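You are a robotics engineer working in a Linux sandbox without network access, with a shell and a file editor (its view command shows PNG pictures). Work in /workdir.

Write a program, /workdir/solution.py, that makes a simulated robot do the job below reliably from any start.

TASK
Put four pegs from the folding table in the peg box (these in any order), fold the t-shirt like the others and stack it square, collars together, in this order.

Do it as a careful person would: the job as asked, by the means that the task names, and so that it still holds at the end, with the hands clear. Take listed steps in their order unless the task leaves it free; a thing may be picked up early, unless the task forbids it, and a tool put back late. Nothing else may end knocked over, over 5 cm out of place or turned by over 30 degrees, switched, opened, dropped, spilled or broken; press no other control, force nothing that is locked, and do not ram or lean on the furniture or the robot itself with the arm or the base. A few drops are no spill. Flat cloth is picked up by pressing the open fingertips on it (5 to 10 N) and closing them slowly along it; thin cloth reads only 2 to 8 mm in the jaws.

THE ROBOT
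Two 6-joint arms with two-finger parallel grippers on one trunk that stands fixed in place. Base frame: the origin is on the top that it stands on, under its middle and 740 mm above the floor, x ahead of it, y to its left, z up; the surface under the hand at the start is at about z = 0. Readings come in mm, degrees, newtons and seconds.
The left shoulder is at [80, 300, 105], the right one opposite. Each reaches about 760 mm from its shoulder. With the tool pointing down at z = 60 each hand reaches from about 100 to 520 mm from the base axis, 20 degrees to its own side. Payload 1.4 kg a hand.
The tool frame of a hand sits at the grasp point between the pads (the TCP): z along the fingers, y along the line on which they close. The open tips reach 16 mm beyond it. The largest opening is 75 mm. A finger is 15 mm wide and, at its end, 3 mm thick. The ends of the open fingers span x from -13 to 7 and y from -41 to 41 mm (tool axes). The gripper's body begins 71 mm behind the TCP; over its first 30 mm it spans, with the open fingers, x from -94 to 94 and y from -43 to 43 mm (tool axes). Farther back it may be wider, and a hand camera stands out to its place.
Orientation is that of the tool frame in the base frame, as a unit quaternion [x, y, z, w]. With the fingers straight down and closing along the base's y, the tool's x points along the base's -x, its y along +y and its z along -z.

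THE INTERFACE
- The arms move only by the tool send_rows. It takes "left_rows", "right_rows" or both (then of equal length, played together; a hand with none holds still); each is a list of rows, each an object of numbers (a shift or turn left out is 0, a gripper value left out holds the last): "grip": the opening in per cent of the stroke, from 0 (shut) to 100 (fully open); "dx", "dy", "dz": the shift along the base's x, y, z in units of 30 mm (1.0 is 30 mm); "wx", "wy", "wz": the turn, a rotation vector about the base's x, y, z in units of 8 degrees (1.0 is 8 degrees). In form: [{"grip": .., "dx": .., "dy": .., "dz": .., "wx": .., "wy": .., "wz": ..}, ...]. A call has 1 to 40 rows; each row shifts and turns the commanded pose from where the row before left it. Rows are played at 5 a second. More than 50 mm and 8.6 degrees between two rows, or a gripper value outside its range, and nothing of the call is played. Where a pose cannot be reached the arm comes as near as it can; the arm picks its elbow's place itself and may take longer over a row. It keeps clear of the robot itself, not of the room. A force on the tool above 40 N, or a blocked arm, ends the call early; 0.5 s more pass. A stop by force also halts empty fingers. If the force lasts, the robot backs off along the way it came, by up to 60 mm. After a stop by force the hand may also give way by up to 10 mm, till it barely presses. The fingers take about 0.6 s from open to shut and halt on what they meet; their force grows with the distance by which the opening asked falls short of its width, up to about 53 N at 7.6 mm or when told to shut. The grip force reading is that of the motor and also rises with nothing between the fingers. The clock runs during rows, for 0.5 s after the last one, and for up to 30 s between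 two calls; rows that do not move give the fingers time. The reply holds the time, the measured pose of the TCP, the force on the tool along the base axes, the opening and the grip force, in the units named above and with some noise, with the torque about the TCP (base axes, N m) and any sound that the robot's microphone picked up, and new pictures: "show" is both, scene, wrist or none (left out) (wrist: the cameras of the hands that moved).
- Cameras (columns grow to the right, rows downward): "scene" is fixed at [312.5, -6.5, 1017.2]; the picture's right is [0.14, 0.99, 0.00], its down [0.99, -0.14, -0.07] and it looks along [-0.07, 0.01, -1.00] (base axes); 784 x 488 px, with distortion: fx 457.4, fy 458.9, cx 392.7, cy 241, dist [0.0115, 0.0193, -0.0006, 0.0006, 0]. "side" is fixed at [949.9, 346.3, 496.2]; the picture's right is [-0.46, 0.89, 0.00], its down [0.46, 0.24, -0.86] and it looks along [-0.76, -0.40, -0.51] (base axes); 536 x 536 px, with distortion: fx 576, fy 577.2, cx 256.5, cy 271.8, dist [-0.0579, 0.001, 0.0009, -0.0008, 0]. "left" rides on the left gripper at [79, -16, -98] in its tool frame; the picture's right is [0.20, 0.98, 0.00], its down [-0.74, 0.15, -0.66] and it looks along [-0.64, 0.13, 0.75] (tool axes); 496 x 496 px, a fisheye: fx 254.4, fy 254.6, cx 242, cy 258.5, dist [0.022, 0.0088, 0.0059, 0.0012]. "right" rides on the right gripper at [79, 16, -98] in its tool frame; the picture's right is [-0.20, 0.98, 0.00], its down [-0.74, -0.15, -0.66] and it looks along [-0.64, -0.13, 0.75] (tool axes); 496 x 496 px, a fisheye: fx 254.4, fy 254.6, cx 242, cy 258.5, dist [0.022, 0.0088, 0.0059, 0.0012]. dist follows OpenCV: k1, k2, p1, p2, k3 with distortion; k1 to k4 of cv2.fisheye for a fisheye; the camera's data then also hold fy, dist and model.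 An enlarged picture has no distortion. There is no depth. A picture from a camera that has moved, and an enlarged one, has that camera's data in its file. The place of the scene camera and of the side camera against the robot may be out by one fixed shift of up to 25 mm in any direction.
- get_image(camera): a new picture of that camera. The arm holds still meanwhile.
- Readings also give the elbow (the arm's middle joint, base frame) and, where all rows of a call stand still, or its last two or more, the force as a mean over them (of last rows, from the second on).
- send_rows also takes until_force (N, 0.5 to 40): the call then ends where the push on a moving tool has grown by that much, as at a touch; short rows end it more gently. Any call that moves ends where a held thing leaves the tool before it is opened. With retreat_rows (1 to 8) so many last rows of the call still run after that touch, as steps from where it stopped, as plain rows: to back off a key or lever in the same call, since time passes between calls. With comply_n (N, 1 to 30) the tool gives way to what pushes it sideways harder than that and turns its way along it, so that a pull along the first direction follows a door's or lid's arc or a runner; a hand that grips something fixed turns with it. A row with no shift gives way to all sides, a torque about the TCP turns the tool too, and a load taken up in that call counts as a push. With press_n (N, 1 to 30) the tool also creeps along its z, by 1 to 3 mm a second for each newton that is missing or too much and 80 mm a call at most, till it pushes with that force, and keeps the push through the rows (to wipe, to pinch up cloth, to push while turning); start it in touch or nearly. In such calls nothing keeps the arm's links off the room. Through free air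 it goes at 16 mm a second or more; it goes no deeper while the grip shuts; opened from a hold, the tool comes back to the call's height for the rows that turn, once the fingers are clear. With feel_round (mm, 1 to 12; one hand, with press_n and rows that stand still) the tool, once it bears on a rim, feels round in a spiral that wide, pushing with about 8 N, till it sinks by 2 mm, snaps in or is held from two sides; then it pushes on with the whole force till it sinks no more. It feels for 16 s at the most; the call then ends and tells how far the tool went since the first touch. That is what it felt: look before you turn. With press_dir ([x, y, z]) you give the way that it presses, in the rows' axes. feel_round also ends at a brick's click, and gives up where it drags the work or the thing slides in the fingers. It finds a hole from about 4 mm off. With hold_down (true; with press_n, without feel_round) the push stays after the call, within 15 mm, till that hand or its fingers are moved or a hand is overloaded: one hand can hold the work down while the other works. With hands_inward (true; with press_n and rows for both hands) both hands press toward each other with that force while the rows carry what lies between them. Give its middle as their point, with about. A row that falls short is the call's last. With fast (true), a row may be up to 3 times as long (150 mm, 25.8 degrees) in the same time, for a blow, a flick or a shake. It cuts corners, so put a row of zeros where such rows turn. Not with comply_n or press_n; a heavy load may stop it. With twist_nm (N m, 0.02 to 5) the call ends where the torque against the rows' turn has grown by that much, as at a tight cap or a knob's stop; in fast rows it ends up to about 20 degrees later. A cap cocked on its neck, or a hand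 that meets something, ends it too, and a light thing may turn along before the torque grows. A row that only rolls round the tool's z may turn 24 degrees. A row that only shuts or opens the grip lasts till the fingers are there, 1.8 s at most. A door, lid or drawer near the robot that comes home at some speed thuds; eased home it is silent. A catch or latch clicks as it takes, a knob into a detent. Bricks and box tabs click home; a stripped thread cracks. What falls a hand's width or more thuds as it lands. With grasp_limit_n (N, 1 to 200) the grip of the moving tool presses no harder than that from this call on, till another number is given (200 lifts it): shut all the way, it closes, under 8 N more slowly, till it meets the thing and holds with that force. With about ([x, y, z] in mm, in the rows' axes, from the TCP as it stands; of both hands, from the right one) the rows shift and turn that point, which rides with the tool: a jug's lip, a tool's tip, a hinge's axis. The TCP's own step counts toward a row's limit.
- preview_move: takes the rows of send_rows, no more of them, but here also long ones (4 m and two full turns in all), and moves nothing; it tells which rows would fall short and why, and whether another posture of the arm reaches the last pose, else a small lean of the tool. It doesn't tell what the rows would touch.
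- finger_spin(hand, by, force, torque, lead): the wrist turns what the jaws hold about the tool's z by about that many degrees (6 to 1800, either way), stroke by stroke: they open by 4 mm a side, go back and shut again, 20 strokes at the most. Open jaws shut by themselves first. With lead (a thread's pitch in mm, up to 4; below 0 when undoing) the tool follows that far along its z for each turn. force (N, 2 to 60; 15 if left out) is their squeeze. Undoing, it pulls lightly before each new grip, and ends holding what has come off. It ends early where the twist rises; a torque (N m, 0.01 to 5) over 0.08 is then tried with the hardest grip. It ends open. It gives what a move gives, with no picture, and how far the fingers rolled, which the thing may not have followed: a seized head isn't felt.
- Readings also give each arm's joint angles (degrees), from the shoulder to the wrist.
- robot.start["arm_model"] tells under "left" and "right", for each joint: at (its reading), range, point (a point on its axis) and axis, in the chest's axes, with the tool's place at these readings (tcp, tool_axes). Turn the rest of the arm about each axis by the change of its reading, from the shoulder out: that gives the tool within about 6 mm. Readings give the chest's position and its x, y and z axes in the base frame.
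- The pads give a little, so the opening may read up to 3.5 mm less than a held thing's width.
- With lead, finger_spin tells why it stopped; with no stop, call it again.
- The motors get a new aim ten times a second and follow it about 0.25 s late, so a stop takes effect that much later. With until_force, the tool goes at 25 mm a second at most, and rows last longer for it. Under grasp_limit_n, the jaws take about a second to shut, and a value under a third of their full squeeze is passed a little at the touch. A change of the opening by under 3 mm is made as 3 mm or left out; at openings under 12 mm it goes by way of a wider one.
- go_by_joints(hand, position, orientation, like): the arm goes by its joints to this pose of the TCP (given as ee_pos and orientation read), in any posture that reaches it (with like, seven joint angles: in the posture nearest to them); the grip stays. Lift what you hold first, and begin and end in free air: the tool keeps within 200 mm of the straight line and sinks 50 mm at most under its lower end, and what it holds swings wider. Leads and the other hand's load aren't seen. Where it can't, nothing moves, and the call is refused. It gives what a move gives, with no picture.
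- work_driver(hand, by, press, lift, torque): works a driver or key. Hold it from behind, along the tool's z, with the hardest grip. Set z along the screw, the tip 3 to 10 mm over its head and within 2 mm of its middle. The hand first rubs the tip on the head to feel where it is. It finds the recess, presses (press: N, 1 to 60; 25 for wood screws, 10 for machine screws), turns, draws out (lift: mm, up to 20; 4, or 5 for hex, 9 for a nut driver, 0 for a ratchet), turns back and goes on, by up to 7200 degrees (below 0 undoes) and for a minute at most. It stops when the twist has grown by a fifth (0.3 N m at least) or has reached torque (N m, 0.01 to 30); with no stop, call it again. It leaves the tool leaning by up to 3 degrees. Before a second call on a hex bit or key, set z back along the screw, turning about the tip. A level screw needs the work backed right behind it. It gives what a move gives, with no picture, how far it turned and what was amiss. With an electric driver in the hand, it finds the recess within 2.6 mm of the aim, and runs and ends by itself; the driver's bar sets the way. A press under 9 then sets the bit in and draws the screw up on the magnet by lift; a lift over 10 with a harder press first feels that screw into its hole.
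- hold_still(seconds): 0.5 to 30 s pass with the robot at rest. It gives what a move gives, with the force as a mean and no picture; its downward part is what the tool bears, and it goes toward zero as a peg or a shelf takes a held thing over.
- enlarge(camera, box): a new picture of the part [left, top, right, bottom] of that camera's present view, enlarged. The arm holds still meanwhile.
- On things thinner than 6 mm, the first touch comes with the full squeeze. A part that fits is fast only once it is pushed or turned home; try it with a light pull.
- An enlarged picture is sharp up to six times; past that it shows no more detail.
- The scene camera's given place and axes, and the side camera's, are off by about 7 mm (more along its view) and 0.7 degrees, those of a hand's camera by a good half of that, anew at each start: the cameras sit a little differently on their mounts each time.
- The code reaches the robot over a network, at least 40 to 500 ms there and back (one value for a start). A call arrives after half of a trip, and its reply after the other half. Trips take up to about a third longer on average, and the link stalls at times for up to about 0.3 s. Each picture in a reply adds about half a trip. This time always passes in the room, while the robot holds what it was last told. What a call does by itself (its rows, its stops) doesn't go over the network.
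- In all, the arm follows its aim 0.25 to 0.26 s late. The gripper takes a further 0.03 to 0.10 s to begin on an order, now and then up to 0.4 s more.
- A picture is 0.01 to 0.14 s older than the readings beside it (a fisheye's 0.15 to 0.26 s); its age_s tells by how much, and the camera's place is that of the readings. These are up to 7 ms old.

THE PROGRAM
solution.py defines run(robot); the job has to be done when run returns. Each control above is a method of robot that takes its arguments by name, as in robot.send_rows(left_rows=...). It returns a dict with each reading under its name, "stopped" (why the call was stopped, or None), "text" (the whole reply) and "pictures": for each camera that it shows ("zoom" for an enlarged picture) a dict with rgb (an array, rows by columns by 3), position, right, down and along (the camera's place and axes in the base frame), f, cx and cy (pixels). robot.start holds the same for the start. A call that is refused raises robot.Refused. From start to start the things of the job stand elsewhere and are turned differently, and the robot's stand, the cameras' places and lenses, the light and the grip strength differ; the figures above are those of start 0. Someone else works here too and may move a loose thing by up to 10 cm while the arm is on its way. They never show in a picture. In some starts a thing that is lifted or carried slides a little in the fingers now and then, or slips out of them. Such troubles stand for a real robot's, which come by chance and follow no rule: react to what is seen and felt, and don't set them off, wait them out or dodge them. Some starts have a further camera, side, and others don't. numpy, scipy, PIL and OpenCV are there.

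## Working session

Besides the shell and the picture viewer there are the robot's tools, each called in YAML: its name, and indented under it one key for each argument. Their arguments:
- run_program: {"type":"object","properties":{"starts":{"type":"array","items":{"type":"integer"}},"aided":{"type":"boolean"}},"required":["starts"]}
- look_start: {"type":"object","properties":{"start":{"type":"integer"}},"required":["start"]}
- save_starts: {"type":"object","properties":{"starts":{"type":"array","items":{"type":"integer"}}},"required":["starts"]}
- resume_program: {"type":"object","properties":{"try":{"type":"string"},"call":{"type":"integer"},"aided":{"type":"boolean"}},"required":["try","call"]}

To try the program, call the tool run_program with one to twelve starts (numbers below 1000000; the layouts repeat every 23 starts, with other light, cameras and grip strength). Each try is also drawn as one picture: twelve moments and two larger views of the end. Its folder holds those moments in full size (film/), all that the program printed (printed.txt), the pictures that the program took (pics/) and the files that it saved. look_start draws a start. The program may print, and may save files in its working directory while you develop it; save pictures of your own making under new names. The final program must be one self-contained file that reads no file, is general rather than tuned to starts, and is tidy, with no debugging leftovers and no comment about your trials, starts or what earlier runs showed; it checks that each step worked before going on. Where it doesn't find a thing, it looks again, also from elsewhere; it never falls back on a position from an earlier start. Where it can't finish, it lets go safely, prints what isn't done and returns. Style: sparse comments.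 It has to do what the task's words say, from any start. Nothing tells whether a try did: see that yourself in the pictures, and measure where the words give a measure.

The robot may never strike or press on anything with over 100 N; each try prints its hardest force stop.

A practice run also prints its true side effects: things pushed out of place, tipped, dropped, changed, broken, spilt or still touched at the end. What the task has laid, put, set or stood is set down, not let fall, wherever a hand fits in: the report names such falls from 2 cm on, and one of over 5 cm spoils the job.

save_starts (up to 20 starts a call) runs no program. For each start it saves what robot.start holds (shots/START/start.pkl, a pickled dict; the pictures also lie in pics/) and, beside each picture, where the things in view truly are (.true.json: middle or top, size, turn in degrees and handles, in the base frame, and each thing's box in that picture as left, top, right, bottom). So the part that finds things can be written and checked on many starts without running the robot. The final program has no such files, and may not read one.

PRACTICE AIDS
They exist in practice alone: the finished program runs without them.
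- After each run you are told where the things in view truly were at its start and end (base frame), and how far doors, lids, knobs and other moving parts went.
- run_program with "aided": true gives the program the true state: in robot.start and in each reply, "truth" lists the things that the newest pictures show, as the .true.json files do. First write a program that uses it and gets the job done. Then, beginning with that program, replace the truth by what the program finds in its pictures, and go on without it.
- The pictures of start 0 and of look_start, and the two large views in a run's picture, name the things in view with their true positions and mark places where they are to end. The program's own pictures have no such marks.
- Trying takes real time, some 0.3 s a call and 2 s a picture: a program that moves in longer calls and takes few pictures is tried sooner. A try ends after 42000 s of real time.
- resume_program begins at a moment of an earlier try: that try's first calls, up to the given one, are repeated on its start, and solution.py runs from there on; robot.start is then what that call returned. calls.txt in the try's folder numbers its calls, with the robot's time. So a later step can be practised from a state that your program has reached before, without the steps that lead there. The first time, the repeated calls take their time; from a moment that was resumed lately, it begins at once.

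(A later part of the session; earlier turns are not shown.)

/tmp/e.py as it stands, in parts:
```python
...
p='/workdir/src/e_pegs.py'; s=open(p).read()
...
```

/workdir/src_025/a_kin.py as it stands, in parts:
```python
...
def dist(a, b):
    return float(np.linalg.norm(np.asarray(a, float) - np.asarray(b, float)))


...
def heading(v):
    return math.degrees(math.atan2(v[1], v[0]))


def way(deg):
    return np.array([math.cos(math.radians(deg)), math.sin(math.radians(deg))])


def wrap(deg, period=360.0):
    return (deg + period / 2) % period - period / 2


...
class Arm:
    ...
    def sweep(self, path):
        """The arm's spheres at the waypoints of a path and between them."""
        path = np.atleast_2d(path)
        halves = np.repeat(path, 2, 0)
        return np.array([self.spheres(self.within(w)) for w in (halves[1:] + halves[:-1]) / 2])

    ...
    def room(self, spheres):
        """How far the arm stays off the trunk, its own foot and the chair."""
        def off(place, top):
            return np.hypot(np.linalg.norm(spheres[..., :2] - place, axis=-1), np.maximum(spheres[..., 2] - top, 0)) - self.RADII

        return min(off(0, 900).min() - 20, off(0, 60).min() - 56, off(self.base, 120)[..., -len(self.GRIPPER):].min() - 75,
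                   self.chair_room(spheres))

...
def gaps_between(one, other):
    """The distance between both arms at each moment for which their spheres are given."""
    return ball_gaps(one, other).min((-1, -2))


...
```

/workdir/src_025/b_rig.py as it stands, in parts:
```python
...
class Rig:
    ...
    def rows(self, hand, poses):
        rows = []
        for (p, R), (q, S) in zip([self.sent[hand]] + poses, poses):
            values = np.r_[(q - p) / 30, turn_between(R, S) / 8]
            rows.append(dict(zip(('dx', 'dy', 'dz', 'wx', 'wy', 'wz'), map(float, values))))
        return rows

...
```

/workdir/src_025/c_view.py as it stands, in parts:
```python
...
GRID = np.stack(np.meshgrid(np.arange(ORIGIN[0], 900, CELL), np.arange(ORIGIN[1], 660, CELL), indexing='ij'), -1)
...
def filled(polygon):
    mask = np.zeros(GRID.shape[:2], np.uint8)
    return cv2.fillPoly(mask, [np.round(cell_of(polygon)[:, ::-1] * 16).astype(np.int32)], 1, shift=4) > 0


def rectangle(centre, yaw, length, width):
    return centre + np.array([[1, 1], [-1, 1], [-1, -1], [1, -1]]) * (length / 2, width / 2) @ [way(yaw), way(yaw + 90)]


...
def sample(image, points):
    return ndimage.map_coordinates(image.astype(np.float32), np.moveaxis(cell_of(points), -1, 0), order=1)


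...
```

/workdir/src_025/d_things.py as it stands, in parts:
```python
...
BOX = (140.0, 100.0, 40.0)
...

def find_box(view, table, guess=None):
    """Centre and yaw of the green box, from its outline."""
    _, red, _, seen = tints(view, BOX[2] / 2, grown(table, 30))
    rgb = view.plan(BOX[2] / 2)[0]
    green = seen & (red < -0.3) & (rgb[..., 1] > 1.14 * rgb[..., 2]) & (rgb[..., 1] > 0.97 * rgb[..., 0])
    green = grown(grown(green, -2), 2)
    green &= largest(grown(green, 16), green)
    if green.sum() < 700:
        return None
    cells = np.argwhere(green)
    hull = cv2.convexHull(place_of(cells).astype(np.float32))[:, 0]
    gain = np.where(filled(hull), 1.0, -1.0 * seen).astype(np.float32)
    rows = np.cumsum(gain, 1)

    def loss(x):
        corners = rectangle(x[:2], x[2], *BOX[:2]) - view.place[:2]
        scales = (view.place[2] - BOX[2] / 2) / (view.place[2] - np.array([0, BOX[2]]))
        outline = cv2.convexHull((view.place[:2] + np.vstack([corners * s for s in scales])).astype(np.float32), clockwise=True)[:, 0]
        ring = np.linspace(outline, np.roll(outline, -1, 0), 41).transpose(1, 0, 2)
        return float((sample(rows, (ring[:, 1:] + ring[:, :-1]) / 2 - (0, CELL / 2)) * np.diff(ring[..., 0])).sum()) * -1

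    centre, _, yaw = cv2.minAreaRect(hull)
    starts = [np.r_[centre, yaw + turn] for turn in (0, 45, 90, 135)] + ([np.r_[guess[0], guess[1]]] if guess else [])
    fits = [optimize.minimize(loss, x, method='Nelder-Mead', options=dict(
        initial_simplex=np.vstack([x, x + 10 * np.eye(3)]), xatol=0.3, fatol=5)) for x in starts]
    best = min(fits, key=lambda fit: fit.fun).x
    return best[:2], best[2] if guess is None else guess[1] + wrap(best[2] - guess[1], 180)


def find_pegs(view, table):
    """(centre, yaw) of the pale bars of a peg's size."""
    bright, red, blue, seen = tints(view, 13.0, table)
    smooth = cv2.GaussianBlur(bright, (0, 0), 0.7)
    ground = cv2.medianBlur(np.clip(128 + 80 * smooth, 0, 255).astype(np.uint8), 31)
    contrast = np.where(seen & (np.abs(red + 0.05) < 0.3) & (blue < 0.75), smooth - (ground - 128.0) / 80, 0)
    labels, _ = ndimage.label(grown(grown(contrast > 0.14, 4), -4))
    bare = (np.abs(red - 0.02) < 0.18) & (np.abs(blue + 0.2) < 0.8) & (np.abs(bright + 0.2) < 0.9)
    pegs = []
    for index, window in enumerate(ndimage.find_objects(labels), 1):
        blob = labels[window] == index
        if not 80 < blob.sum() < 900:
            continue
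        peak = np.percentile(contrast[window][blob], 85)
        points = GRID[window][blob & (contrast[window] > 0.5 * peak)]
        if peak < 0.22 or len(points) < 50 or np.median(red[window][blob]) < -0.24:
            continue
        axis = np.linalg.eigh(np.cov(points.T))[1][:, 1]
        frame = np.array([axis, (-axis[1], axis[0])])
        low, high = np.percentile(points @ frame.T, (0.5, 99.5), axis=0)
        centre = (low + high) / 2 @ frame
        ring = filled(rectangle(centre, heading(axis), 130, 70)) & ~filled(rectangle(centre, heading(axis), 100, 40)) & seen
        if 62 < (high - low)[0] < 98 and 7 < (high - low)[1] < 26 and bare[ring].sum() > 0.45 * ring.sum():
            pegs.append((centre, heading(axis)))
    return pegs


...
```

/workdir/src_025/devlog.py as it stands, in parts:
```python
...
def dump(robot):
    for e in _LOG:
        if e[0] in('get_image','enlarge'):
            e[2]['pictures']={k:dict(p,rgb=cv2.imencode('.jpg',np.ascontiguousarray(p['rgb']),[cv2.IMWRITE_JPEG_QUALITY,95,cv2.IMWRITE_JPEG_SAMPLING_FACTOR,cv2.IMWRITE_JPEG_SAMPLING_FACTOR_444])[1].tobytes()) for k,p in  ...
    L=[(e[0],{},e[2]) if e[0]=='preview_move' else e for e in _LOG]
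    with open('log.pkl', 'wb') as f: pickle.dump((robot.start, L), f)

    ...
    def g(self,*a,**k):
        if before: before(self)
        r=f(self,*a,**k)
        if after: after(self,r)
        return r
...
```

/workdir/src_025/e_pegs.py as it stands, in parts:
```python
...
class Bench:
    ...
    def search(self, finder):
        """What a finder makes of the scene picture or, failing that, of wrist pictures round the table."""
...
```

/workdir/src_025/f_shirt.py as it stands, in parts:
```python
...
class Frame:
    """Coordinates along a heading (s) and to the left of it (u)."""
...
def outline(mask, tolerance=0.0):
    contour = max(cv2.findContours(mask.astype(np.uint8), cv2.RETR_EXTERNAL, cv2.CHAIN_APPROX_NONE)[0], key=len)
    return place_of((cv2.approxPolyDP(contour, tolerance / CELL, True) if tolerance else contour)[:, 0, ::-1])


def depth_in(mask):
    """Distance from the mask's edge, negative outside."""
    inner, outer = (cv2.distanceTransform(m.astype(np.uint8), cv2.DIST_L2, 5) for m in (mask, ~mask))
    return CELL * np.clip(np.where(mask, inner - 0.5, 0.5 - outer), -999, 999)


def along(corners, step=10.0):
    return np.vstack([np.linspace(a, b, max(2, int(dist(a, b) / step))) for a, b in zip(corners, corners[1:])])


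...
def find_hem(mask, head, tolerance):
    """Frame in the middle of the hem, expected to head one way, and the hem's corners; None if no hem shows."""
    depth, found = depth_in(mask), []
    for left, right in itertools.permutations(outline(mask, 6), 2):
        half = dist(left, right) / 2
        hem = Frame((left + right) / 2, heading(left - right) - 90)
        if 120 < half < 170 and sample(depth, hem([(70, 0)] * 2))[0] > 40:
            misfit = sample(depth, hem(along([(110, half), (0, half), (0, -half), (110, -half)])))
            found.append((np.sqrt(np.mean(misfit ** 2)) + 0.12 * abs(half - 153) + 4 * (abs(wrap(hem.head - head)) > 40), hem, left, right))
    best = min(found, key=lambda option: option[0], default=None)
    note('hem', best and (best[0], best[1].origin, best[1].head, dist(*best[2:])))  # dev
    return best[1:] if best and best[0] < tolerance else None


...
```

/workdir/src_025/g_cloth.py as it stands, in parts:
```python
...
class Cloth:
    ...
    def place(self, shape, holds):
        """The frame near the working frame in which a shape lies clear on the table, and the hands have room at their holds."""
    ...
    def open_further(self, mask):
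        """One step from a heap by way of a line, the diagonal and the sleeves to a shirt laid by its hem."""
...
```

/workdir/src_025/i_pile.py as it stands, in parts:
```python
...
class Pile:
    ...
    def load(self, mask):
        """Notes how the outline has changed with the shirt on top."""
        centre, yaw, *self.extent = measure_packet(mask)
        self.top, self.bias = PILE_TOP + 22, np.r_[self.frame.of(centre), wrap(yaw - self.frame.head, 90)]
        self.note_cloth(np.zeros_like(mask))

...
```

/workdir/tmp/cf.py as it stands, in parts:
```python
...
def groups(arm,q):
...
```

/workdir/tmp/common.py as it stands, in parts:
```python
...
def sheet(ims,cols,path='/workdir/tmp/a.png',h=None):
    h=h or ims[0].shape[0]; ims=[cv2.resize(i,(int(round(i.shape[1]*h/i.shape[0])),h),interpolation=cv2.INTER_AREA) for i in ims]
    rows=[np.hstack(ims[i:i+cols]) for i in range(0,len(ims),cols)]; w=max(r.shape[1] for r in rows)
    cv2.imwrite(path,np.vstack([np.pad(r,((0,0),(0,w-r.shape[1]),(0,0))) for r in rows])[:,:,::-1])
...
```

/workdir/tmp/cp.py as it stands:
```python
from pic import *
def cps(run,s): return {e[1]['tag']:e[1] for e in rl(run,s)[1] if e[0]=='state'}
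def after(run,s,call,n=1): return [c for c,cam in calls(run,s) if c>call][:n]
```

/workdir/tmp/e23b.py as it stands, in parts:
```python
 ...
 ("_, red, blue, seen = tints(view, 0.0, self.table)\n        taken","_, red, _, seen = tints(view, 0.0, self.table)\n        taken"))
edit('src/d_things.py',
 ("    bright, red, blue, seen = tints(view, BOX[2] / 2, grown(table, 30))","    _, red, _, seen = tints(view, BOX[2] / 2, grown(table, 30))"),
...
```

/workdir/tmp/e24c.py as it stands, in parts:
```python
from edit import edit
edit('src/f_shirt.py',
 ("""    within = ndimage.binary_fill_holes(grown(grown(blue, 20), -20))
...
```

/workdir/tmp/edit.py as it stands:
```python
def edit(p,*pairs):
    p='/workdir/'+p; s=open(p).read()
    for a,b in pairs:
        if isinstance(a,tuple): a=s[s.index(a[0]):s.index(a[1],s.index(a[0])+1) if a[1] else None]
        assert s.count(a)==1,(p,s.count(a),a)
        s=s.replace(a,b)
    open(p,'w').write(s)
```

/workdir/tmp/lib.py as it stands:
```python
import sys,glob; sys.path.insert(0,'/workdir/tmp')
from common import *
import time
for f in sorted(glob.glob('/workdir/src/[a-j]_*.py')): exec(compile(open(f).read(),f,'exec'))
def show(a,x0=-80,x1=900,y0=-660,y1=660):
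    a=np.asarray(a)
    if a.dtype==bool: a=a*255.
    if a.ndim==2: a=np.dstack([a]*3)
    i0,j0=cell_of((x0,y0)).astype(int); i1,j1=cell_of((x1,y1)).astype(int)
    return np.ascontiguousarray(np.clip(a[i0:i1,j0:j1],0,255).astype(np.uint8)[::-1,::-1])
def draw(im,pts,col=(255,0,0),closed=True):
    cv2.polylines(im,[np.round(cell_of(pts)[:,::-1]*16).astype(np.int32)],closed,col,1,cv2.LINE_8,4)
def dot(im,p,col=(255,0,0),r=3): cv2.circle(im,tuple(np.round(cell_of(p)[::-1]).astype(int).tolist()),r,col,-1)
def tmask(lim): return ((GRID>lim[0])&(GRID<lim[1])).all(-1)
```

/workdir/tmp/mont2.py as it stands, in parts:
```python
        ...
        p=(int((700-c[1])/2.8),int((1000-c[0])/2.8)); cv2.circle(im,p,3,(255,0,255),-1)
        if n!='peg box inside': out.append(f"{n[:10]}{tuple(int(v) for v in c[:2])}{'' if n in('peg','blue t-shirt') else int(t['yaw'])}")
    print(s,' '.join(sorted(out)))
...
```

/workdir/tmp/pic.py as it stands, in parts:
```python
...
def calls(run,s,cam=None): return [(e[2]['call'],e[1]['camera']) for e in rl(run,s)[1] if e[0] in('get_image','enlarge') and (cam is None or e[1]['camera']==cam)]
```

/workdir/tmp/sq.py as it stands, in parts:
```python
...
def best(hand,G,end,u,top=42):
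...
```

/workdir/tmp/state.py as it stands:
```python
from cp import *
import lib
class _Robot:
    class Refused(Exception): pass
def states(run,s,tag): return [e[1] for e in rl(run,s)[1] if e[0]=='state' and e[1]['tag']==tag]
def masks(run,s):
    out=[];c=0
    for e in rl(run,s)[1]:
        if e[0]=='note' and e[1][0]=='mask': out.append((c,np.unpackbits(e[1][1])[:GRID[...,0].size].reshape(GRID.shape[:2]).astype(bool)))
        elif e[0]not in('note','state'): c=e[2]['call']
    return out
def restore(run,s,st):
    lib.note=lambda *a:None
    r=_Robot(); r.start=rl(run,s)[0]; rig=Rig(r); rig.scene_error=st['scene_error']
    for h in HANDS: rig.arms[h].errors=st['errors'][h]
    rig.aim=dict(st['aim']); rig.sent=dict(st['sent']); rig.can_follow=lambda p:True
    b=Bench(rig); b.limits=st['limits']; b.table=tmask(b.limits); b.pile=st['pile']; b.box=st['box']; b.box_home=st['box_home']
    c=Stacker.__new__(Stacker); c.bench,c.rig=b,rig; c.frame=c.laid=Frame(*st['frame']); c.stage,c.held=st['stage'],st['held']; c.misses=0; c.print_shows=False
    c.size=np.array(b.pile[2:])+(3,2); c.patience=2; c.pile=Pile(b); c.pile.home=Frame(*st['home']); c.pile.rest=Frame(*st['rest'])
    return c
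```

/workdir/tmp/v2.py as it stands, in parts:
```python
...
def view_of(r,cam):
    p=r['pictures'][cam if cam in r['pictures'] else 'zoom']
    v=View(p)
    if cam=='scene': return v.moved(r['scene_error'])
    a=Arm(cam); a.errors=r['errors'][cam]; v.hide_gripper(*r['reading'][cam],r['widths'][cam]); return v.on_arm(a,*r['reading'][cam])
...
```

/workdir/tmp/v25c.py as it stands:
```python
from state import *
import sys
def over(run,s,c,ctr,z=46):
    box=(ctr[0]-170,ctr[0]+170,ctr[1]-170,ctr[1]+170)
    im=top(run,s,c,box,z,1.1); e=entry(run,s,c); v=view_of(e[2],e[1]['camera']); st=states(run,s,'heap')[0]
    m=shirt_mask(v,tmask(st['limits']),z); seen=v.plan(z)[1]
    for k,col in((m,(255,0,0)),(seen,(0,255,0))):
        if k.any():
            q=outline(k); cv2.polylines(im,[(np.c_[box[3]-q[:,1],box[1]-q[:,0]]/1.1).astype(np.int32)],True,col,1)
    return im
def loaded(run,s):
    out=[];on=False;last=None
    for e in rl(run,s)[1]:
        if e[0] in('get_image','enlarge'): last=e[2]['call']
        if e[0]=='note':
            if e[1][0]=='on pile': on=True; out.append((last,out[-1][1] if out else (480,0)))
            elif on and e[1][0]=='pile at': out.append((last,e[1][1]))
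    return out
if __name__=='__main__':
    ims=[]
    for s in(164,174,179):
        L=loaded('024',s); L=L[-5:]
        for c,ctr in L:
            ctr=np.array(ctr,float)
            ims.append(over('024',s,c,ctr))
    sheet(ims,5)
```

View /workdir/tmp/a.png

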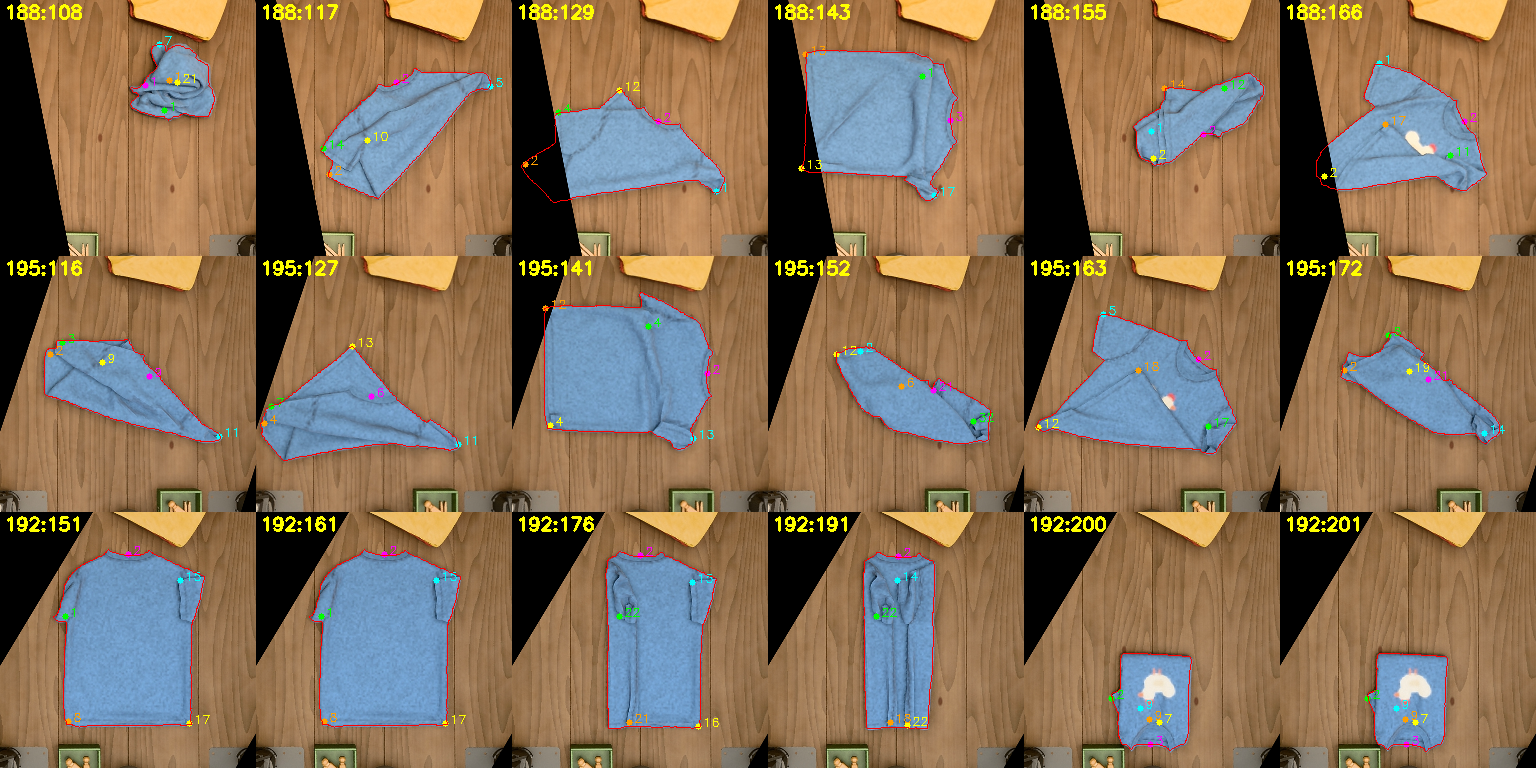

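```bash
cd /workdir; cat > tmp/v25h.py <<'E'
from state import *
from v25c import over
run,s='025',203
L=rl(run,s)[1]; last=None; cs=[]
for e in L:
    if e[0] in('get_image','enlarge'): last=e[2]['call']
    if e[0]=='note' and e[1][0]=='box': cs.append(last)
print(cs, calls(run,s)[-8:])
ims=[cv2.resize(raw(run,s,c),(384,384)) for c in (cs[1],cs[2],cs[-2],cs[-1])]
ims+=[cv2.resize(over(run,s,c,(700,-140),48),(384,384)) for c,_ in calls(run,s)[-5:-1]]
sheet(ims,4)
E
python3 tmp/v25h.py; sed -n '/^CHECKPOINT packet/,/^CHECKPOINT slid/p' runs/025_start199/log.txt | grep -E "^(push |pile at|left|floor|pushed)|stopped|40 N" | cut -c1-135
```

```text
[46, 61, 108, 124, 136, 142] [(435, 'right'), (437, 'scene'), (438, 'scene'), (440, 'right'), (442, 'right'), (444, 'scene'), (446, 'right'), (448, 'right')]
pile at [431.0, 440.1] 16.5 218.78 181.13 [[431.3, 440.1], 16.52]
left 229.54
push left 270.0 0.0 0.0 145.0 [[431.0, 440.1], 16.5] [[472.2, 301.1], 16.5] [392.7, 537.9, 18.8, 124.9, 6.2, -21.1] [436.7, 389.3, 19.2
floor 9.67
floor 3.77
pushed [-3.7, 5.7, 3.1] 5.13
pile at [477.0, 302.3] 30.13 218.57 180.86 [[472.2, 301.1], 16.5]
left 175.15
push left 270.0 -9.0 -21.75 145.0 [[477.0, 302.3], 30.13] [[502.8, 159.6], 8.38] [440.8, 402.3, 19.1, 134.3, 11.0, -19.0] [492.2, 253.8
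floor 4.7
pushed [-5.3, 1.3, 0.9] 1.85
pile at [529.4, 174.3] 28.96 219.2 167.46 [[502.8, 159.6], 8.38]
left 124.3
push right 90.0 0.0 -8.25 55.0 [[529.4, 174.3], 28.96] [[506.3, 224.2], 20.71] [554.8, 67.9, 3.5, -52.9, 13.3, 37.3] [514.5, 124.0, 3.0
floor -1.05
pushed [13.7, -14.9, 11.5] -0.93
pile at [512.5, 212.7] 21.02 221.19 181.72 [[506.3, 224.2], 20.71]
left 122.9
push left 270.0 -9.0 -21.75 145.0 [[512.5, 212.7], 21.02] [[515.4, 67.8], -0.73] [492.6, 317.2, 18.2, 121.6, 7.9, -20.5] [519.9, 162.4,
floor 5.57
pushed [-3.2, 1.6, 3.0] 2.89
pile at [552.5, 77.0] 22.52 220.87 194.85 [[515.4, 67.8], -0.73]
left 79.67
push right 90.0 9.0 0.0 95.0 [[552.5, 77.0], 22.52] [[502.8, 158.0], 22.52] [592.2, -20.3, 5.5, -61.8, 13.6, 32.1] [530.7, 65.8, 6.1, -
floor -1.4
pushed [7.6, -7.8, 9.7] -0.49
pile at [513.9, 158.0] 23.54 220.57 182.61 [[502.8, 158.0], 22.52]
left 93.86
push left 270.0 -9.0 -21.75 145.0 [[513.9, 158.0], 23.54] [[523.2, 13.3], 1.79] [489.5, 261.5, 18.1, 114.3, 8.8, -20.2] [523.5, 108.0, 
floor 5.54
pushed [1.1, 1.7, 3.7] 1.76
pile at [551.5, 22.6] 17.99 218.82 191.59 [[523.2, 13.3], 1.79]
left 47.15
push right 90.0 9.0 -14.25 95.0 [[551.5, 22.6], 17.99] [[519.2, 112.0], 3.74] [573.5, -80.5, 10.3, -96.3, 2.4, 24.9] [506.6, 16.3, 11.3
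floor 0.34
pushed [5.2, -3.7, 7.2] 1.33
pile at [527.8, 115.4] 180.29 221.98 188.77 [[519.2, 112.0], 3.74]
left 40.53
push left 270.0 -9.0 0.0 95.0 [[527.8, 115.4], 0.29] [[513.4, 21.5], 0.29] [532.4, 220.1, 17.2, 109.8, 0.1, -22.0] [507.8, 116.1, 16.6,
floor 2.45
pushed [2.5, 3.7, 2.1] 1.55
pile at [525.7, 30.0] 10.73 223.33 182.63 [[513.4, 21.5], 0.29]
left 16.03
push left 270.0 -9.0 -7.5 25.0 [[525.7, 30.0], 10.73] [[524.8, 5.1], 3.23] [538.3, 139.0, 14.8, 100.9, 4.1, -21.6] [549.4, 101.3, 12.9,
floor 4.67
pushed [-1.6, 2.0, 5.3] 1.11
pile at [528.6, 12.9] 4.69 224.24 182.18 [[524.8, 5.1], 3.23]
left 1.5
```

View /workdir/tmp/a.png

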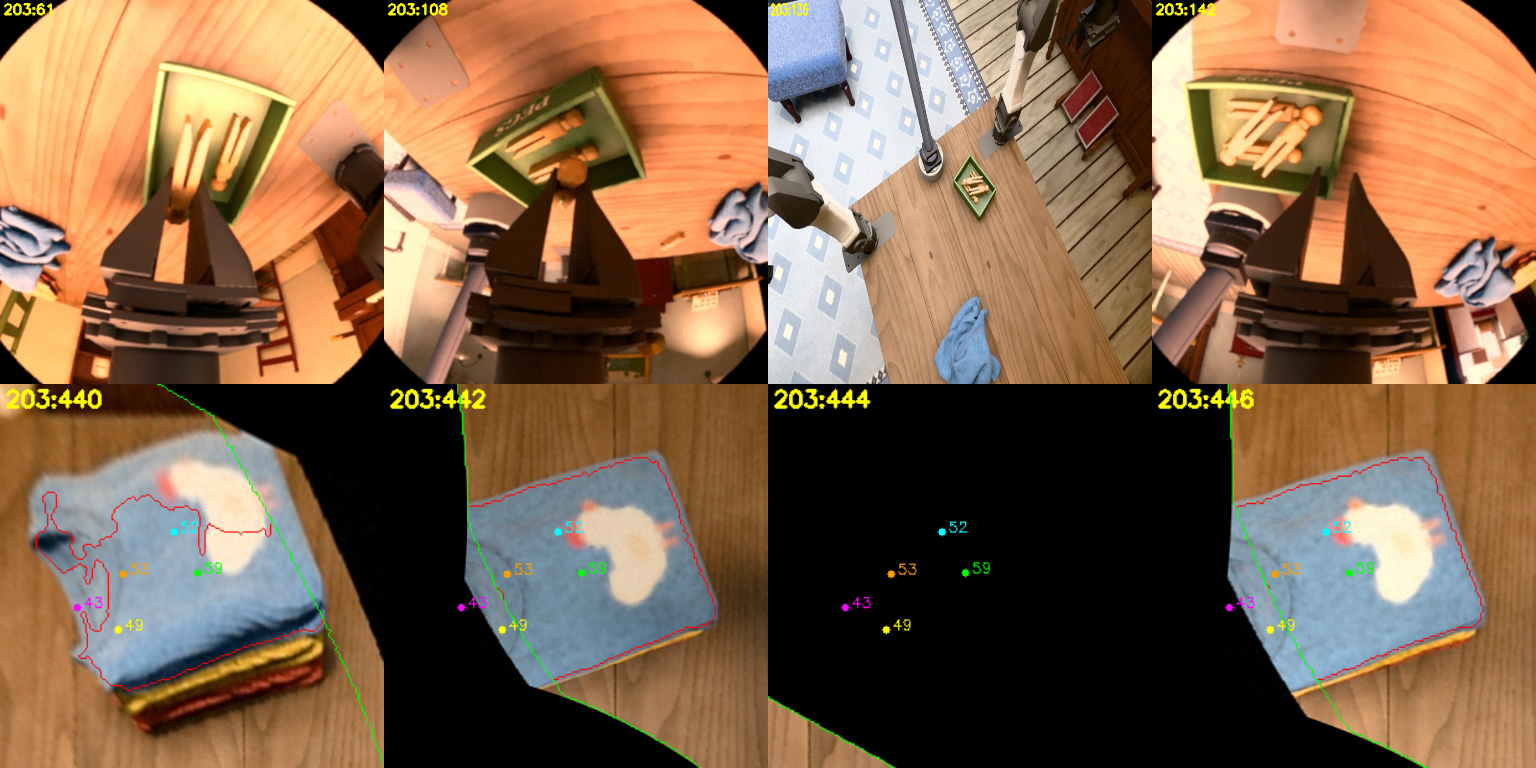

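```bash
cd /workdir; ls runs/*/log.pkl | sed 's/_start.*//' | uniq -c | tr '\n' ' '; cat > tmp/v25i.py <<'E'
from state import *
import lib,sys,pickle,os,re
lib.note=lambda *a:None
out=[]
for d in sorted(glob.glob('/workdir/runs/0*_start*/log.pkl')):
    run,s=re.search(r'(\d+)_start(\d+)',d).groups(); s=int(s)
    if int(run)<18: continue
    try: L=rl(run,s)[1]
    except Exception: continue
    m=None;T=None;stage=None
    for e in L:
        if e[0] in('get_image','enlarge'):
            for t in e[2].get('truth') or []:
                if t['name']=='blue t-shirt': T=np.array(t['own_corners'])
        if e[0]=='note' and e[1][0]=='mask': m=e[1][1]
        if e[0]=='note' and e[1][0]=='stage' and e[1][1] in('diagonal','sleeves') and T is not None: out.append((run,s,e[1][1],e[1][2],m,T))
pickle.dump(out,open('tmp/hems.pkl','wb')); print(len(out))
E
python3 tmp/v25i.py; grep -n "def route" -A22 src/a_kin.py
```

```text
      8 runs/004      12 runs/005      11 runs/007       1 runs/008       2 runs/011       5 runs/012       5 runs/014       2 runs/015       4 runs/016       1 runs/017      12 runs/018      12 runs/019      12 runs/021      12 runs/022      12 runs/024      12 runs/025 169
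247:    def route(self, start, end, height, drawn_in=False):
248-        """Up, round the arm's own base and over to above the end; always drawn in where it passes the chair."""
249-        start, end = raised(start, max(start[2], height)), raised(end, max(end[2], height))
250-        for shares, widest in ((np.linspace(0, 1, 5), 9999), ((0, 0, 0.5, 1, 1), 270))[drawn_in:]:
251-            path = [start + t * (end - start) for t in shares]
252-            for w, t in zip(path[1:4], shares[1:]):
253-                span = min(self.span(start) + t * (self.span(end) - self.span(start)), widest)
254-                w[:2] = self.base + span * way(self.radial(start) + t * (self.radial(end) - self.radial(start)))
255-            gaps = self.off_fence(np.array(path))
256-            if gaps.min() > 260 or self.chair_room(self.sweep(path[1:4])) > min(30, self.chair_room(self.sweep(path)[[0, -1]])):
257-                break
258-        return path
259-
260-
261-def ball_gaps(one, other):
262-    return np.linalg.norm(one[..., None, :] - other[..., None, :, :], axis=-1) - Arm.RADII - Arm.RADII[:, None]
263-
264-
265-def gaps_between(one, other):
266-    """The distance between both arms at each moment for which their spheres are given."""
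267-    return ball_gaps(one, other).min((-1, -2))
268-
269-
```

```bash
cd /workdir; cat > tmp/v25j.py <<'E'
from state import *
import lib,pickle
lib.note=lambda *a:None
D=pickle.load(open('tmp/hems.pkl','rb')); rows=[]
for run,s,stage,pr,m,T in D:
    mask=np.unpackbits(m)[:GRID[...,0].size].reshape(GRID.shape[:2]).astype(bool); depth=depth_in(mask); found=[]
    for left,right in itertools.permutations(outline(mask,6),2):
        half=dist(left,right)/2; hem=Frame((left+right)/2,heading(left-right)-90)
        if 120<half<170 and sample(depth,hem([(70,0)]*2))[0]>40:
            mis=sample(depth,hem(along([(110,half),(0,half),(0,-half),(110,-half)])))
            sc=np.sqrt(np.mean(mis**2))+0.12*abs(half-153); odd=abs(wrap(hem.head-180))>40
            cover=mask[filled(rectangle(hem(200,0),hem.head,360,260))].mean()
            err=min(max(dist(left,T[0,:2]),dist(right,T[1,:2])),max(dist(left,T[1,:2]),dist(right,T[0,:2])))
            found.append((sc,odd,cover,err,hem.head))
    rows.append((run,s,stage,pr,mask.sum()*4//1000,dist(T[0,:2],T[1,:2]),found))
pickle.dump(rows,open('tmp/hems2.pkl','wb'))
for run,s,stage,pr,area,hl,found in rows:
    if not found: continue
    old=min(found,key=lambda f:f[0]+4*f[1]); new=min(found,key=lambda f:f[0]+4*(f[1] and f[2]<0.95))
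    o=old[0]+4*old[1]; n=new[0]+4*(new[1] and new[2]<0.95); true=[f for f in found if f[3]<35]
    if (o<9)!=(n<9) or old is not new and o<9 or (n<9 and new[3]>35) or (n>=9 and true) :
        t=min(true,key=lambda f:f[0]) if true else None
        print(run,s,stage[:4],int(pr),area,'old %.1f e%d'%(o,old[3]),'new %.1f e%d c%.2f h%d'%(n,new[3],new[2],wrap(new[4])),'' if t is None else 'true %.1f c%.2f h%d'%(t[0],t[2],wrap(t[4])))
print(sum(1 for r in rows if r[6] and min(f[0]+4*f[1] for f in r[6])<9),len(rows))
E
python3 tmp/v25j.py
```

```text
018 90 diag 0 66 old 13.5 e10 new 13.5 e10 c0.48 h-140 true 13.5 c0.48 h-140
019 100 diag 0 88 old 23.6 e234 new 23.6 e234 c0.54 h166 true 26.1 c0.46 h-137
019 100 slee 1 124 old 14.5 e22 new 14.5 e22 c0.87 h169 true 14.5 c0.87 h169
019 92 diag 0 68 old 11.9 e24 new 11.9 e24 c0.50 h-134 true 7.9 c0.50 h-134
021 131 diag 0 92 old 14.4 e317 new 14.4 e317 c0.82 h102 true 37.3 c0.47 h-3
022 138 diag 0 70 old 14.7 e296 new 14.7 e296 c0.49 h140 true 37.4 c0.53 h-120
022 138 slee 0 135 old 10.1 e20 new 6.1 e20 c1.00 h-84 true 6.1 c1.00 h-84
024 164 diag 0 54 old 21.3 e306 new 21.3 e306 c0.32 h0 true 18.6 c0.36 h-134
024 164 slee 1 128 old 11.0 e26 new 7.0 e26 c1.00 h-83 true 7.0 c1.00 h-83
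024 167 diag 0 78 old 19.2 e312 new 19.2 e312 c0.48 h156 true 20.7 c0.49 h-131
024 167 slee 0 63 old 12.3 e10 new 12.3 e10 c0.59 h-89 true 8.3 c0.59 h-89
024 167 diag 0 56 old 20.2 e290 new 20.2 e290 c0.36 h159 true 21.8 c0.34 h-136
024 167 slee 0 64 old 13.9 e305 new 13.9 e305 c0.43 h0 true 10.9 c0.50 h-81
024 167 diag 0 58 old 16.0 e273 new 16.0 e273 c0.42 h3 true 26.8 c0.38 h-125
024 167 slee 1 129 old 11.1 e5 new 7.1 e5 c0.99 h-70 true 7.1 c0.99 h-70
024 182 diag 0 93 old 24.2 e123 new 24.2 e123 c0.59 h-140 true 42.3 c0.37 h-129
025 188 diag 0 80 old 13.3 e10 new 13.3 e10 c0.50 h-142 true 13.3 c0.50 h-142
025 188 slee 0 112 old 10.5 e6 new 6.5 e6 c0.96 h-92 true 6.5 c0.96 h-92
025 193 diag 0 69 old 14.3 e307 new 14.3 e307 c0.51 h141 true 10.6 c0.53 h-133
025 195 diag 0 71 old 12.0 e10 new 12.0 e10 c0.52 h-139 true 8.0 c0.52 h-139
025 195 slee 0 128 old 9.8 e10 new 5.8 e10 c1.00 h-88 true 5.8 c1.00 h-88
80 169
```

```bash
cd /workdir/tmp; python3 - <<'E'
from edit import edit
edit('src/f_shirt.py',
('''    """Frame in the middle of the hem, expected to head one way, and the hem's corners; None if no hem shows."""
''','''    """Frame in the middle of the hem and the hem's corners, or None. Unless the whole body shows, it should head one way."""
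'''),
("""            found.append((np.sqrt(np.mean(misfit ** 2)) + 0.12 * abs(half - 153) + 4 * (abs(wrap(hem.head - head)) > 40), hem, left, right))
""","""            odd = abs(wrap(hem.head - head)) > 40 and mask[filled(rectangle(hem(200, 0), hem.head, 360, 260))].mean() < 0.94
            found.append((np.sqrt(np.mean(misfit ** 2)) + 0.12 * abs(half - 153) + 4 * odd, hem, left, right))
"""))
E
cd ..; cat > tmp/v25k.py <<'E'
from state import *
import lib,pickle
D=pickle.load(open('tmp/hems.pkl','rb'))
class Stop(Exception): pass
for run,s,stage,pr,m,T in D:
    if (run,s) not in(('022',138),('024',164),('024',167),('025',188),('025',195)) or stage!='sleeves': continue
    mask=np.unpackbits(m)[:GRID[...,0].size].reshape(GRID.shape[:2]).astype(bool)
    c=restore(run,s,states(run,s,'heap')[0]); c.stage='sleeves'; c.print_shows=pr; c.held={'left':np.array([230,200.]),'right':np.array([230,-130.])}
    if not find_hem(mask,180,9): continue
    def pinch(paths,creep=None):
        sw=[c.rig.arms[h].sweep(p) for h,p in paths.items()]
        print(run,s,pr,{h:np.round(p[1]).astype(int).tolist() for h,p in paths.items()},gaps_between(*sw).round().astype(int).tolist() if len(sw)>1 else '',[round(c.rig.arms[h].room(x)) for h,x in zip(paths,sw)],[[round(w[3]) for w in p] for p in paths.values()]); raise Stop
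    c.pinch=pinch
    try: c.open_further(mask)
    except Stop: pass
E
python3 tmp/v25k.py; python3 - <<'E'
import pickle
for run,s,stage,pr,area,hl,found in pickle.load(open('tmp/hems2.pkl','rb')):
    if found:
        b=min(found,key=lambda f:f[0]+4*f[1])
        if b[1] and b[0]<5: print('odd accepted',run,s,stage,pr,b)
E
```

```text
022 138 False {'left': [547, 137, 17, 89, 0, -6], 'right': [537, -144, 16, -91, 0, 0]} [81, 79, 79, 81, 89, 116, 157, 126, 100] [99, 82] [[89, 89, 89, 71, 43], [-91, -91, -91, -74, -47]]
022 138 False {'left': [482, 178, 17, 5, 12, 1], 'right': [224, 158, 17, -15, -12, 3]} [29, 33, 33, 31, 15, 73, 166, 131, 97] [99, 30] [[5, 5, 5, 71, 43], [-15, -15, -15, 70, 70]]
024 164 True {'left': [262, 133, 16, -129, 0, 0]}  [134] [[-129, -129]]
024 164 False {'left': [541, 96, 16, 86, 0, 0], 'right': [514, -183, 16, 86, 0, 0]} [81, 78, 78, 81, 88, 120, 164, 124, 88] [96, 41] [[86, 86, 86, 71, 43], [86, 86, 86, 90, 90]]
024 167 True {'left': [227, 72, 17, 13, 23, 6], 'right': [489, 129, 20, 13, 32, 20]} [31, 40, 49, 32, 23, 22, 174, 144, 108] [46, 71] [[13, 13, 13, -95, -95], [13, 13, 13, -76, -45]]
024 167 True {'right': [238, 68, 16, 62, 0, 0]}  [98] [[62, 62]]
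024 167 False {'left': [527, 72, 17, -89, 0, -30], 'right': [535, -210, 16, -89, 0, 0]} [152, 148, 148, 152, 157, 158, 174, 144, 108] [74, 71] [[-89, -89, -89, -95, -95], [-89, -89, -89, -76, -45]]
025 188 False {'left': [527, 213, 17, -3, 24, -1], 'right': [277, 213, 19, -43, -18, 25]} [25, 21, 21, 24, 17, 83, 183, 147, 108] [88, 38] [[-3, -3, -3, 70, 47], [-43, -43, -43, 45, 45]]
025 195 False {'left': [526, 225, 17, 2, 24, 1], 'right': [271, 217, 16, 117, -16, 32]} [27, 32, 42, 22, 14, 78, 170, 153, 104] [83, 82] [[2, 2, 2, 72, 43], [117, 117, 117, 118, 147]]
odd accepted 018 90 sleeves False (np.float32(3.5189486), True, np.float64(0.9852575712901731), 4.47213595499958, -91.8840502310918)
odd accepted 019 92 sleeves False (np.float32(3.187126), True, np.float64(0.9990726690271455), 11.704699910719626, -84.47245984834383)
odd accepted 024 167 sleeves True (np.float32(3.854817), True, np.float64(0.999663695981167), 8.48528137423857, -76.5042667192042)
odd accepted 025 193 sleeves False (np.float32(4.4825063), True, np.float64(0.9953128958702813), 17.11724276862369, -85.77776979385732)
odd accepted 025 200 diagonal False (np.float32(4.5251617), True, np.float64(0.5649345162653148), 10.0, -138.0940580589171)
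```

```bash
cd /workdir; cat > tmp/v25l.py <<'E'
from state import *
import lib,pickle,re,inspect,sys
lib.note=lambda *a:None
src=open('src/d_things.py').read(); a=src.index('def find_box'); b=src.index('def find_pegs')
f=src[a:b].replace("    return best[:2], best[2] if guess","    Q[0]=quality(best,view,hull,seen)\n    return best[:2], best[2] if guess")
Q=[None]
def quality(x,view,hull,seen):
    corners = rectangle(x[:2], x[2], *BOX[:2]) - view.place[:2]
    scales = (view.place[2] - BOX[2] / 2) / (view.place[2] - np.array([0, BOX[2]]))
    o=filled(cv2.convexHull((view.place[:2] + np.vstack([corners * s for s in scales])).astype(np.float32))[:, 0]); h=filled(hull)
    return (o&h).sum()/max(1,(o|h).sum()), (o&seen).sum()/max(1,o.sum())
exec(f)
out=[]
for run in ('025','024'):
  for d in sorted(glob.glob(f'/workdir/runs/{run}_start*/log.pkl')):
    s=int(re.search(r'start(\d+)',d).group(1)); L=rl(run,s)[1]; lim=[e[1][1] for e in L if e[0]=='note' and e[1][0]=='table'][-1].reshape(2,2); T=tmask(lim); pics=[]; last=None
    for e in L:
        if e[0]=='get_image': last=e
        if e[0]=='note' and e[1][0]=='box': pics.append(last)
    sc=[e for e in L if e[0]=='get_image' and e[1]['camera']=='scene']; pics+=[sc[1],sc[-1]]
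    for e in pics:
        t=[t for t in e[2].get('truth') or [] if t['name']=='peg box']; t2=[t for t in e[2].get('truth') or [] if t['name']=='peg box inside']
        t=(t or t2 or [None])[0]
        if t is None: continue
        c=np.array((t.get('centre') or t.get('top'))[:2]); g=find_box(view_of(e[2],e[1]['camera']),T,(c,t['yaw']))
        out.append((run,s,e[2]['call'],e[1]['camera'],c[0],*((dist(g[0],c),abs(g[1]-t['yaw']),*Q[0]) if g else (-1,-1,0,0))))
pickle.dump(out,open('tmp/boxq.pkl','wb'))
R=np.array([o[4:] for o in out]); sc=np.array([o[3]=='scene' for o in out])
for name,k in(('scene',sc&(R[:,0]>80)),('scene parked',sc&(R[:,0]<80)),('wrist',~sc&(R[:,0]>80)),('wrist parked',~sc&(R[:,0]<80))):
    r=R[k]; ok=r[:,1]>=0; print(name,len(r),'none',(~ok).sum(),'err',np.percentile(r[ok,1],(50,90,100)).round(1),'iou',np.percentile(r[ok,3],(0,10,50)).round(2))
for o in out:
    if o[5]>8 or o[6]>5 or o[7]<0.75: print(*o[:4],np.round(o[4:],2))
E
timeout 570 python3 tmp/v25l.py
```

```text
scene 26 none 0 err [1.8 5.2 8.6] iou [0.89 0.92 0.94]
scene parked 23 none 2 err [4.1 6.7 9.9] iou [0.62 0.9  0.93]
wrist 168 none 2 err [ 2.1  5.  26.5] iou [0.6  0.69 0.84]
wrist parked 49 none 0 err [  5.5   8.  124.3] iou [0.6  0.8  0.92]
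025 185 41 right [4.07e+02 2.19e+00 1.20e-01 7.30e-01 6.30e-01]
025 185 56 right [4.07e+02 2.16e+00 6.00e-02 7.00e-01 6.20e-01]
025 185 103 right [36.    9.36  0.25  0.89  0.86]
025 185 282 scene [36.    8.56  0.64  0.97  1.  ]
025 186 41 right [157.     1.3    0.23   0.74   0.65]
025 186 56 right [157.     2.65   0.64   0.69   0.61]
025 188 43 left [248.     2.3    0.73   0.64   0.54]
025 188 73 right [248.     1.14   0.27   0.74   0.58]
025 188 104 right [31.    8.94  1.62  0.89  0.91]
025 188 166 scene [31.    1.95  0.81  0.62  0.64]
025 192 57 left [182.     1.56   0.74   0.7    0.6 ]
025 193 43 right [5.07e+02 2.90e+00 9.00e-02 6.70e-01 6.20e-01]
025 193 58 left [507.    15.68   3.38   0.78   0.93]
025 195 43 right [275.     2.13   0.84   0.65   0.58]
025 196 43 right [518.     5.01   0.54   0.7    0.65]
025 196 60 right [518.     3.04   0.76   0.62   0.59]
025 196 75 right [518.     3.17   3.89   0.74   0.75]
025 196 115 right [36.    3.53  1.36  0.75  0.76]
025 199 43 right [2.69e+02 4.67e+00 1.60e-01 6.90e-01 6.10e-01]
025 199 58 right [269.     5.18   0.55   0.61   0.54]
025 199 73 right [269.     9.27   2.62   0.77   0.74]
025 200 43 right [4.57e+02 1.44e+00 2.80e-01 7.40e-01 6.60e-01]
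025 200 58 right [457.     1.68   0.51   0.68   0.6 ]
025 200 73 left [457.    10.09   7.92   0.87   0.94]
025 200 270 scene [42. -1. -1.  0.  0.]
025 201 41 right [296.     4.9    0.79   0.71   0.62]
025 201 56 right [2.96e+02 1.01e+00 1.60e-01 7.30e-01 6.20e-01]
025 203 46 right [147.     3.16   0.88   0.66   0.58]
025 203 61 left [147.  -1.  -1.   0.   0.]
025 203 108 left [147.  -1.  -1.   0.   0.]
025 203 142 left [ 30.   124.33  84.9    0.91   1.  ]
025 203 444 scene [27.    9.89  0.57  0.92  1.  ]
025 204 56 right [3.85e+02 1.02e+00 2.30e-01 6.70e-01 5.90e-01]
025 204 73 right [3.85e+02 2.51e+00 2.80e-01 7.20e-01 5.50e-01]
024 160 102 left [35.    8.53  0.61  0.87  0.9 ]
024 161 208 right [35.    8.17  0.63  0.87  0.87]
024 164 58 right [5.290e+02 1.343e+01 1.800e-01 6.900e-01 5.800e-01]
024 164 80 right [529.     9.1    0.75   0.74   0.57]
024 164 111 right [529.    26.51   2.42   0.81   0.71]
024 164 396 right [5.160e+02 1.081e+01 4.100e-01 9.300e-01 9.300e-01]
024 164 34 scene [529.     8.65   0.58   0.93   1.  ]
024 166 45 right [544.     3.34   3.5    0.74   0.77]
024 167 66 right [330.     4.49   0.74   0.71   0.6 ]
024 167 421 scene [40. -1. -1.  0.  0.]
024 168 53 right [325.     0.48   0.55   0.62   0.54]
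024 168 68 right [3.25e+02 1.92e+00 1.20e-01 7.50e-01 6.50e-01]
024 171 49 left [2.66e+02 2.80e-01 2.40e-01 7.40e-01 6.80e-01]
024 174 41 right [4.53e+02 3.53e+00 2.10e-01 6.00e-01 5.30e-01]
024 174 68 right [453.     5.39   0.77   0.61   0.52]
024 174 124 right [37.    1.84  0.75  0.65  0.6 ]
024 175 41 right [5.19e+02 1.82e+00 1.00e-01 7.10e-01 6.00e-01]
024 175 56 right [5.19e+02 4.97e+00 4.50e-01 6.60e-01 6.90e-01]
024 175 86 left [519.     8.57   3.22   0.87   0.92]
024 175 102 right [77.    7.93  0.49  0.6   0.6 ]
024 179 56 right [398.     1.1    0.94   0.65   0.59]
024 179 71 right [398.     1.65   0.75   0.74   0.61]
024 181 41 right [385.     1.75   0.8    0.66   0.57]
024 181 56 right [385.     2.     0.43   0.74   0.66]
024 182 46 right [464.     2.     1.06   0.64   0.57]
024 182 61 right [4.64e+02 1.47e+00 2.40e-01 7.20e-01 6.20e-01]
```

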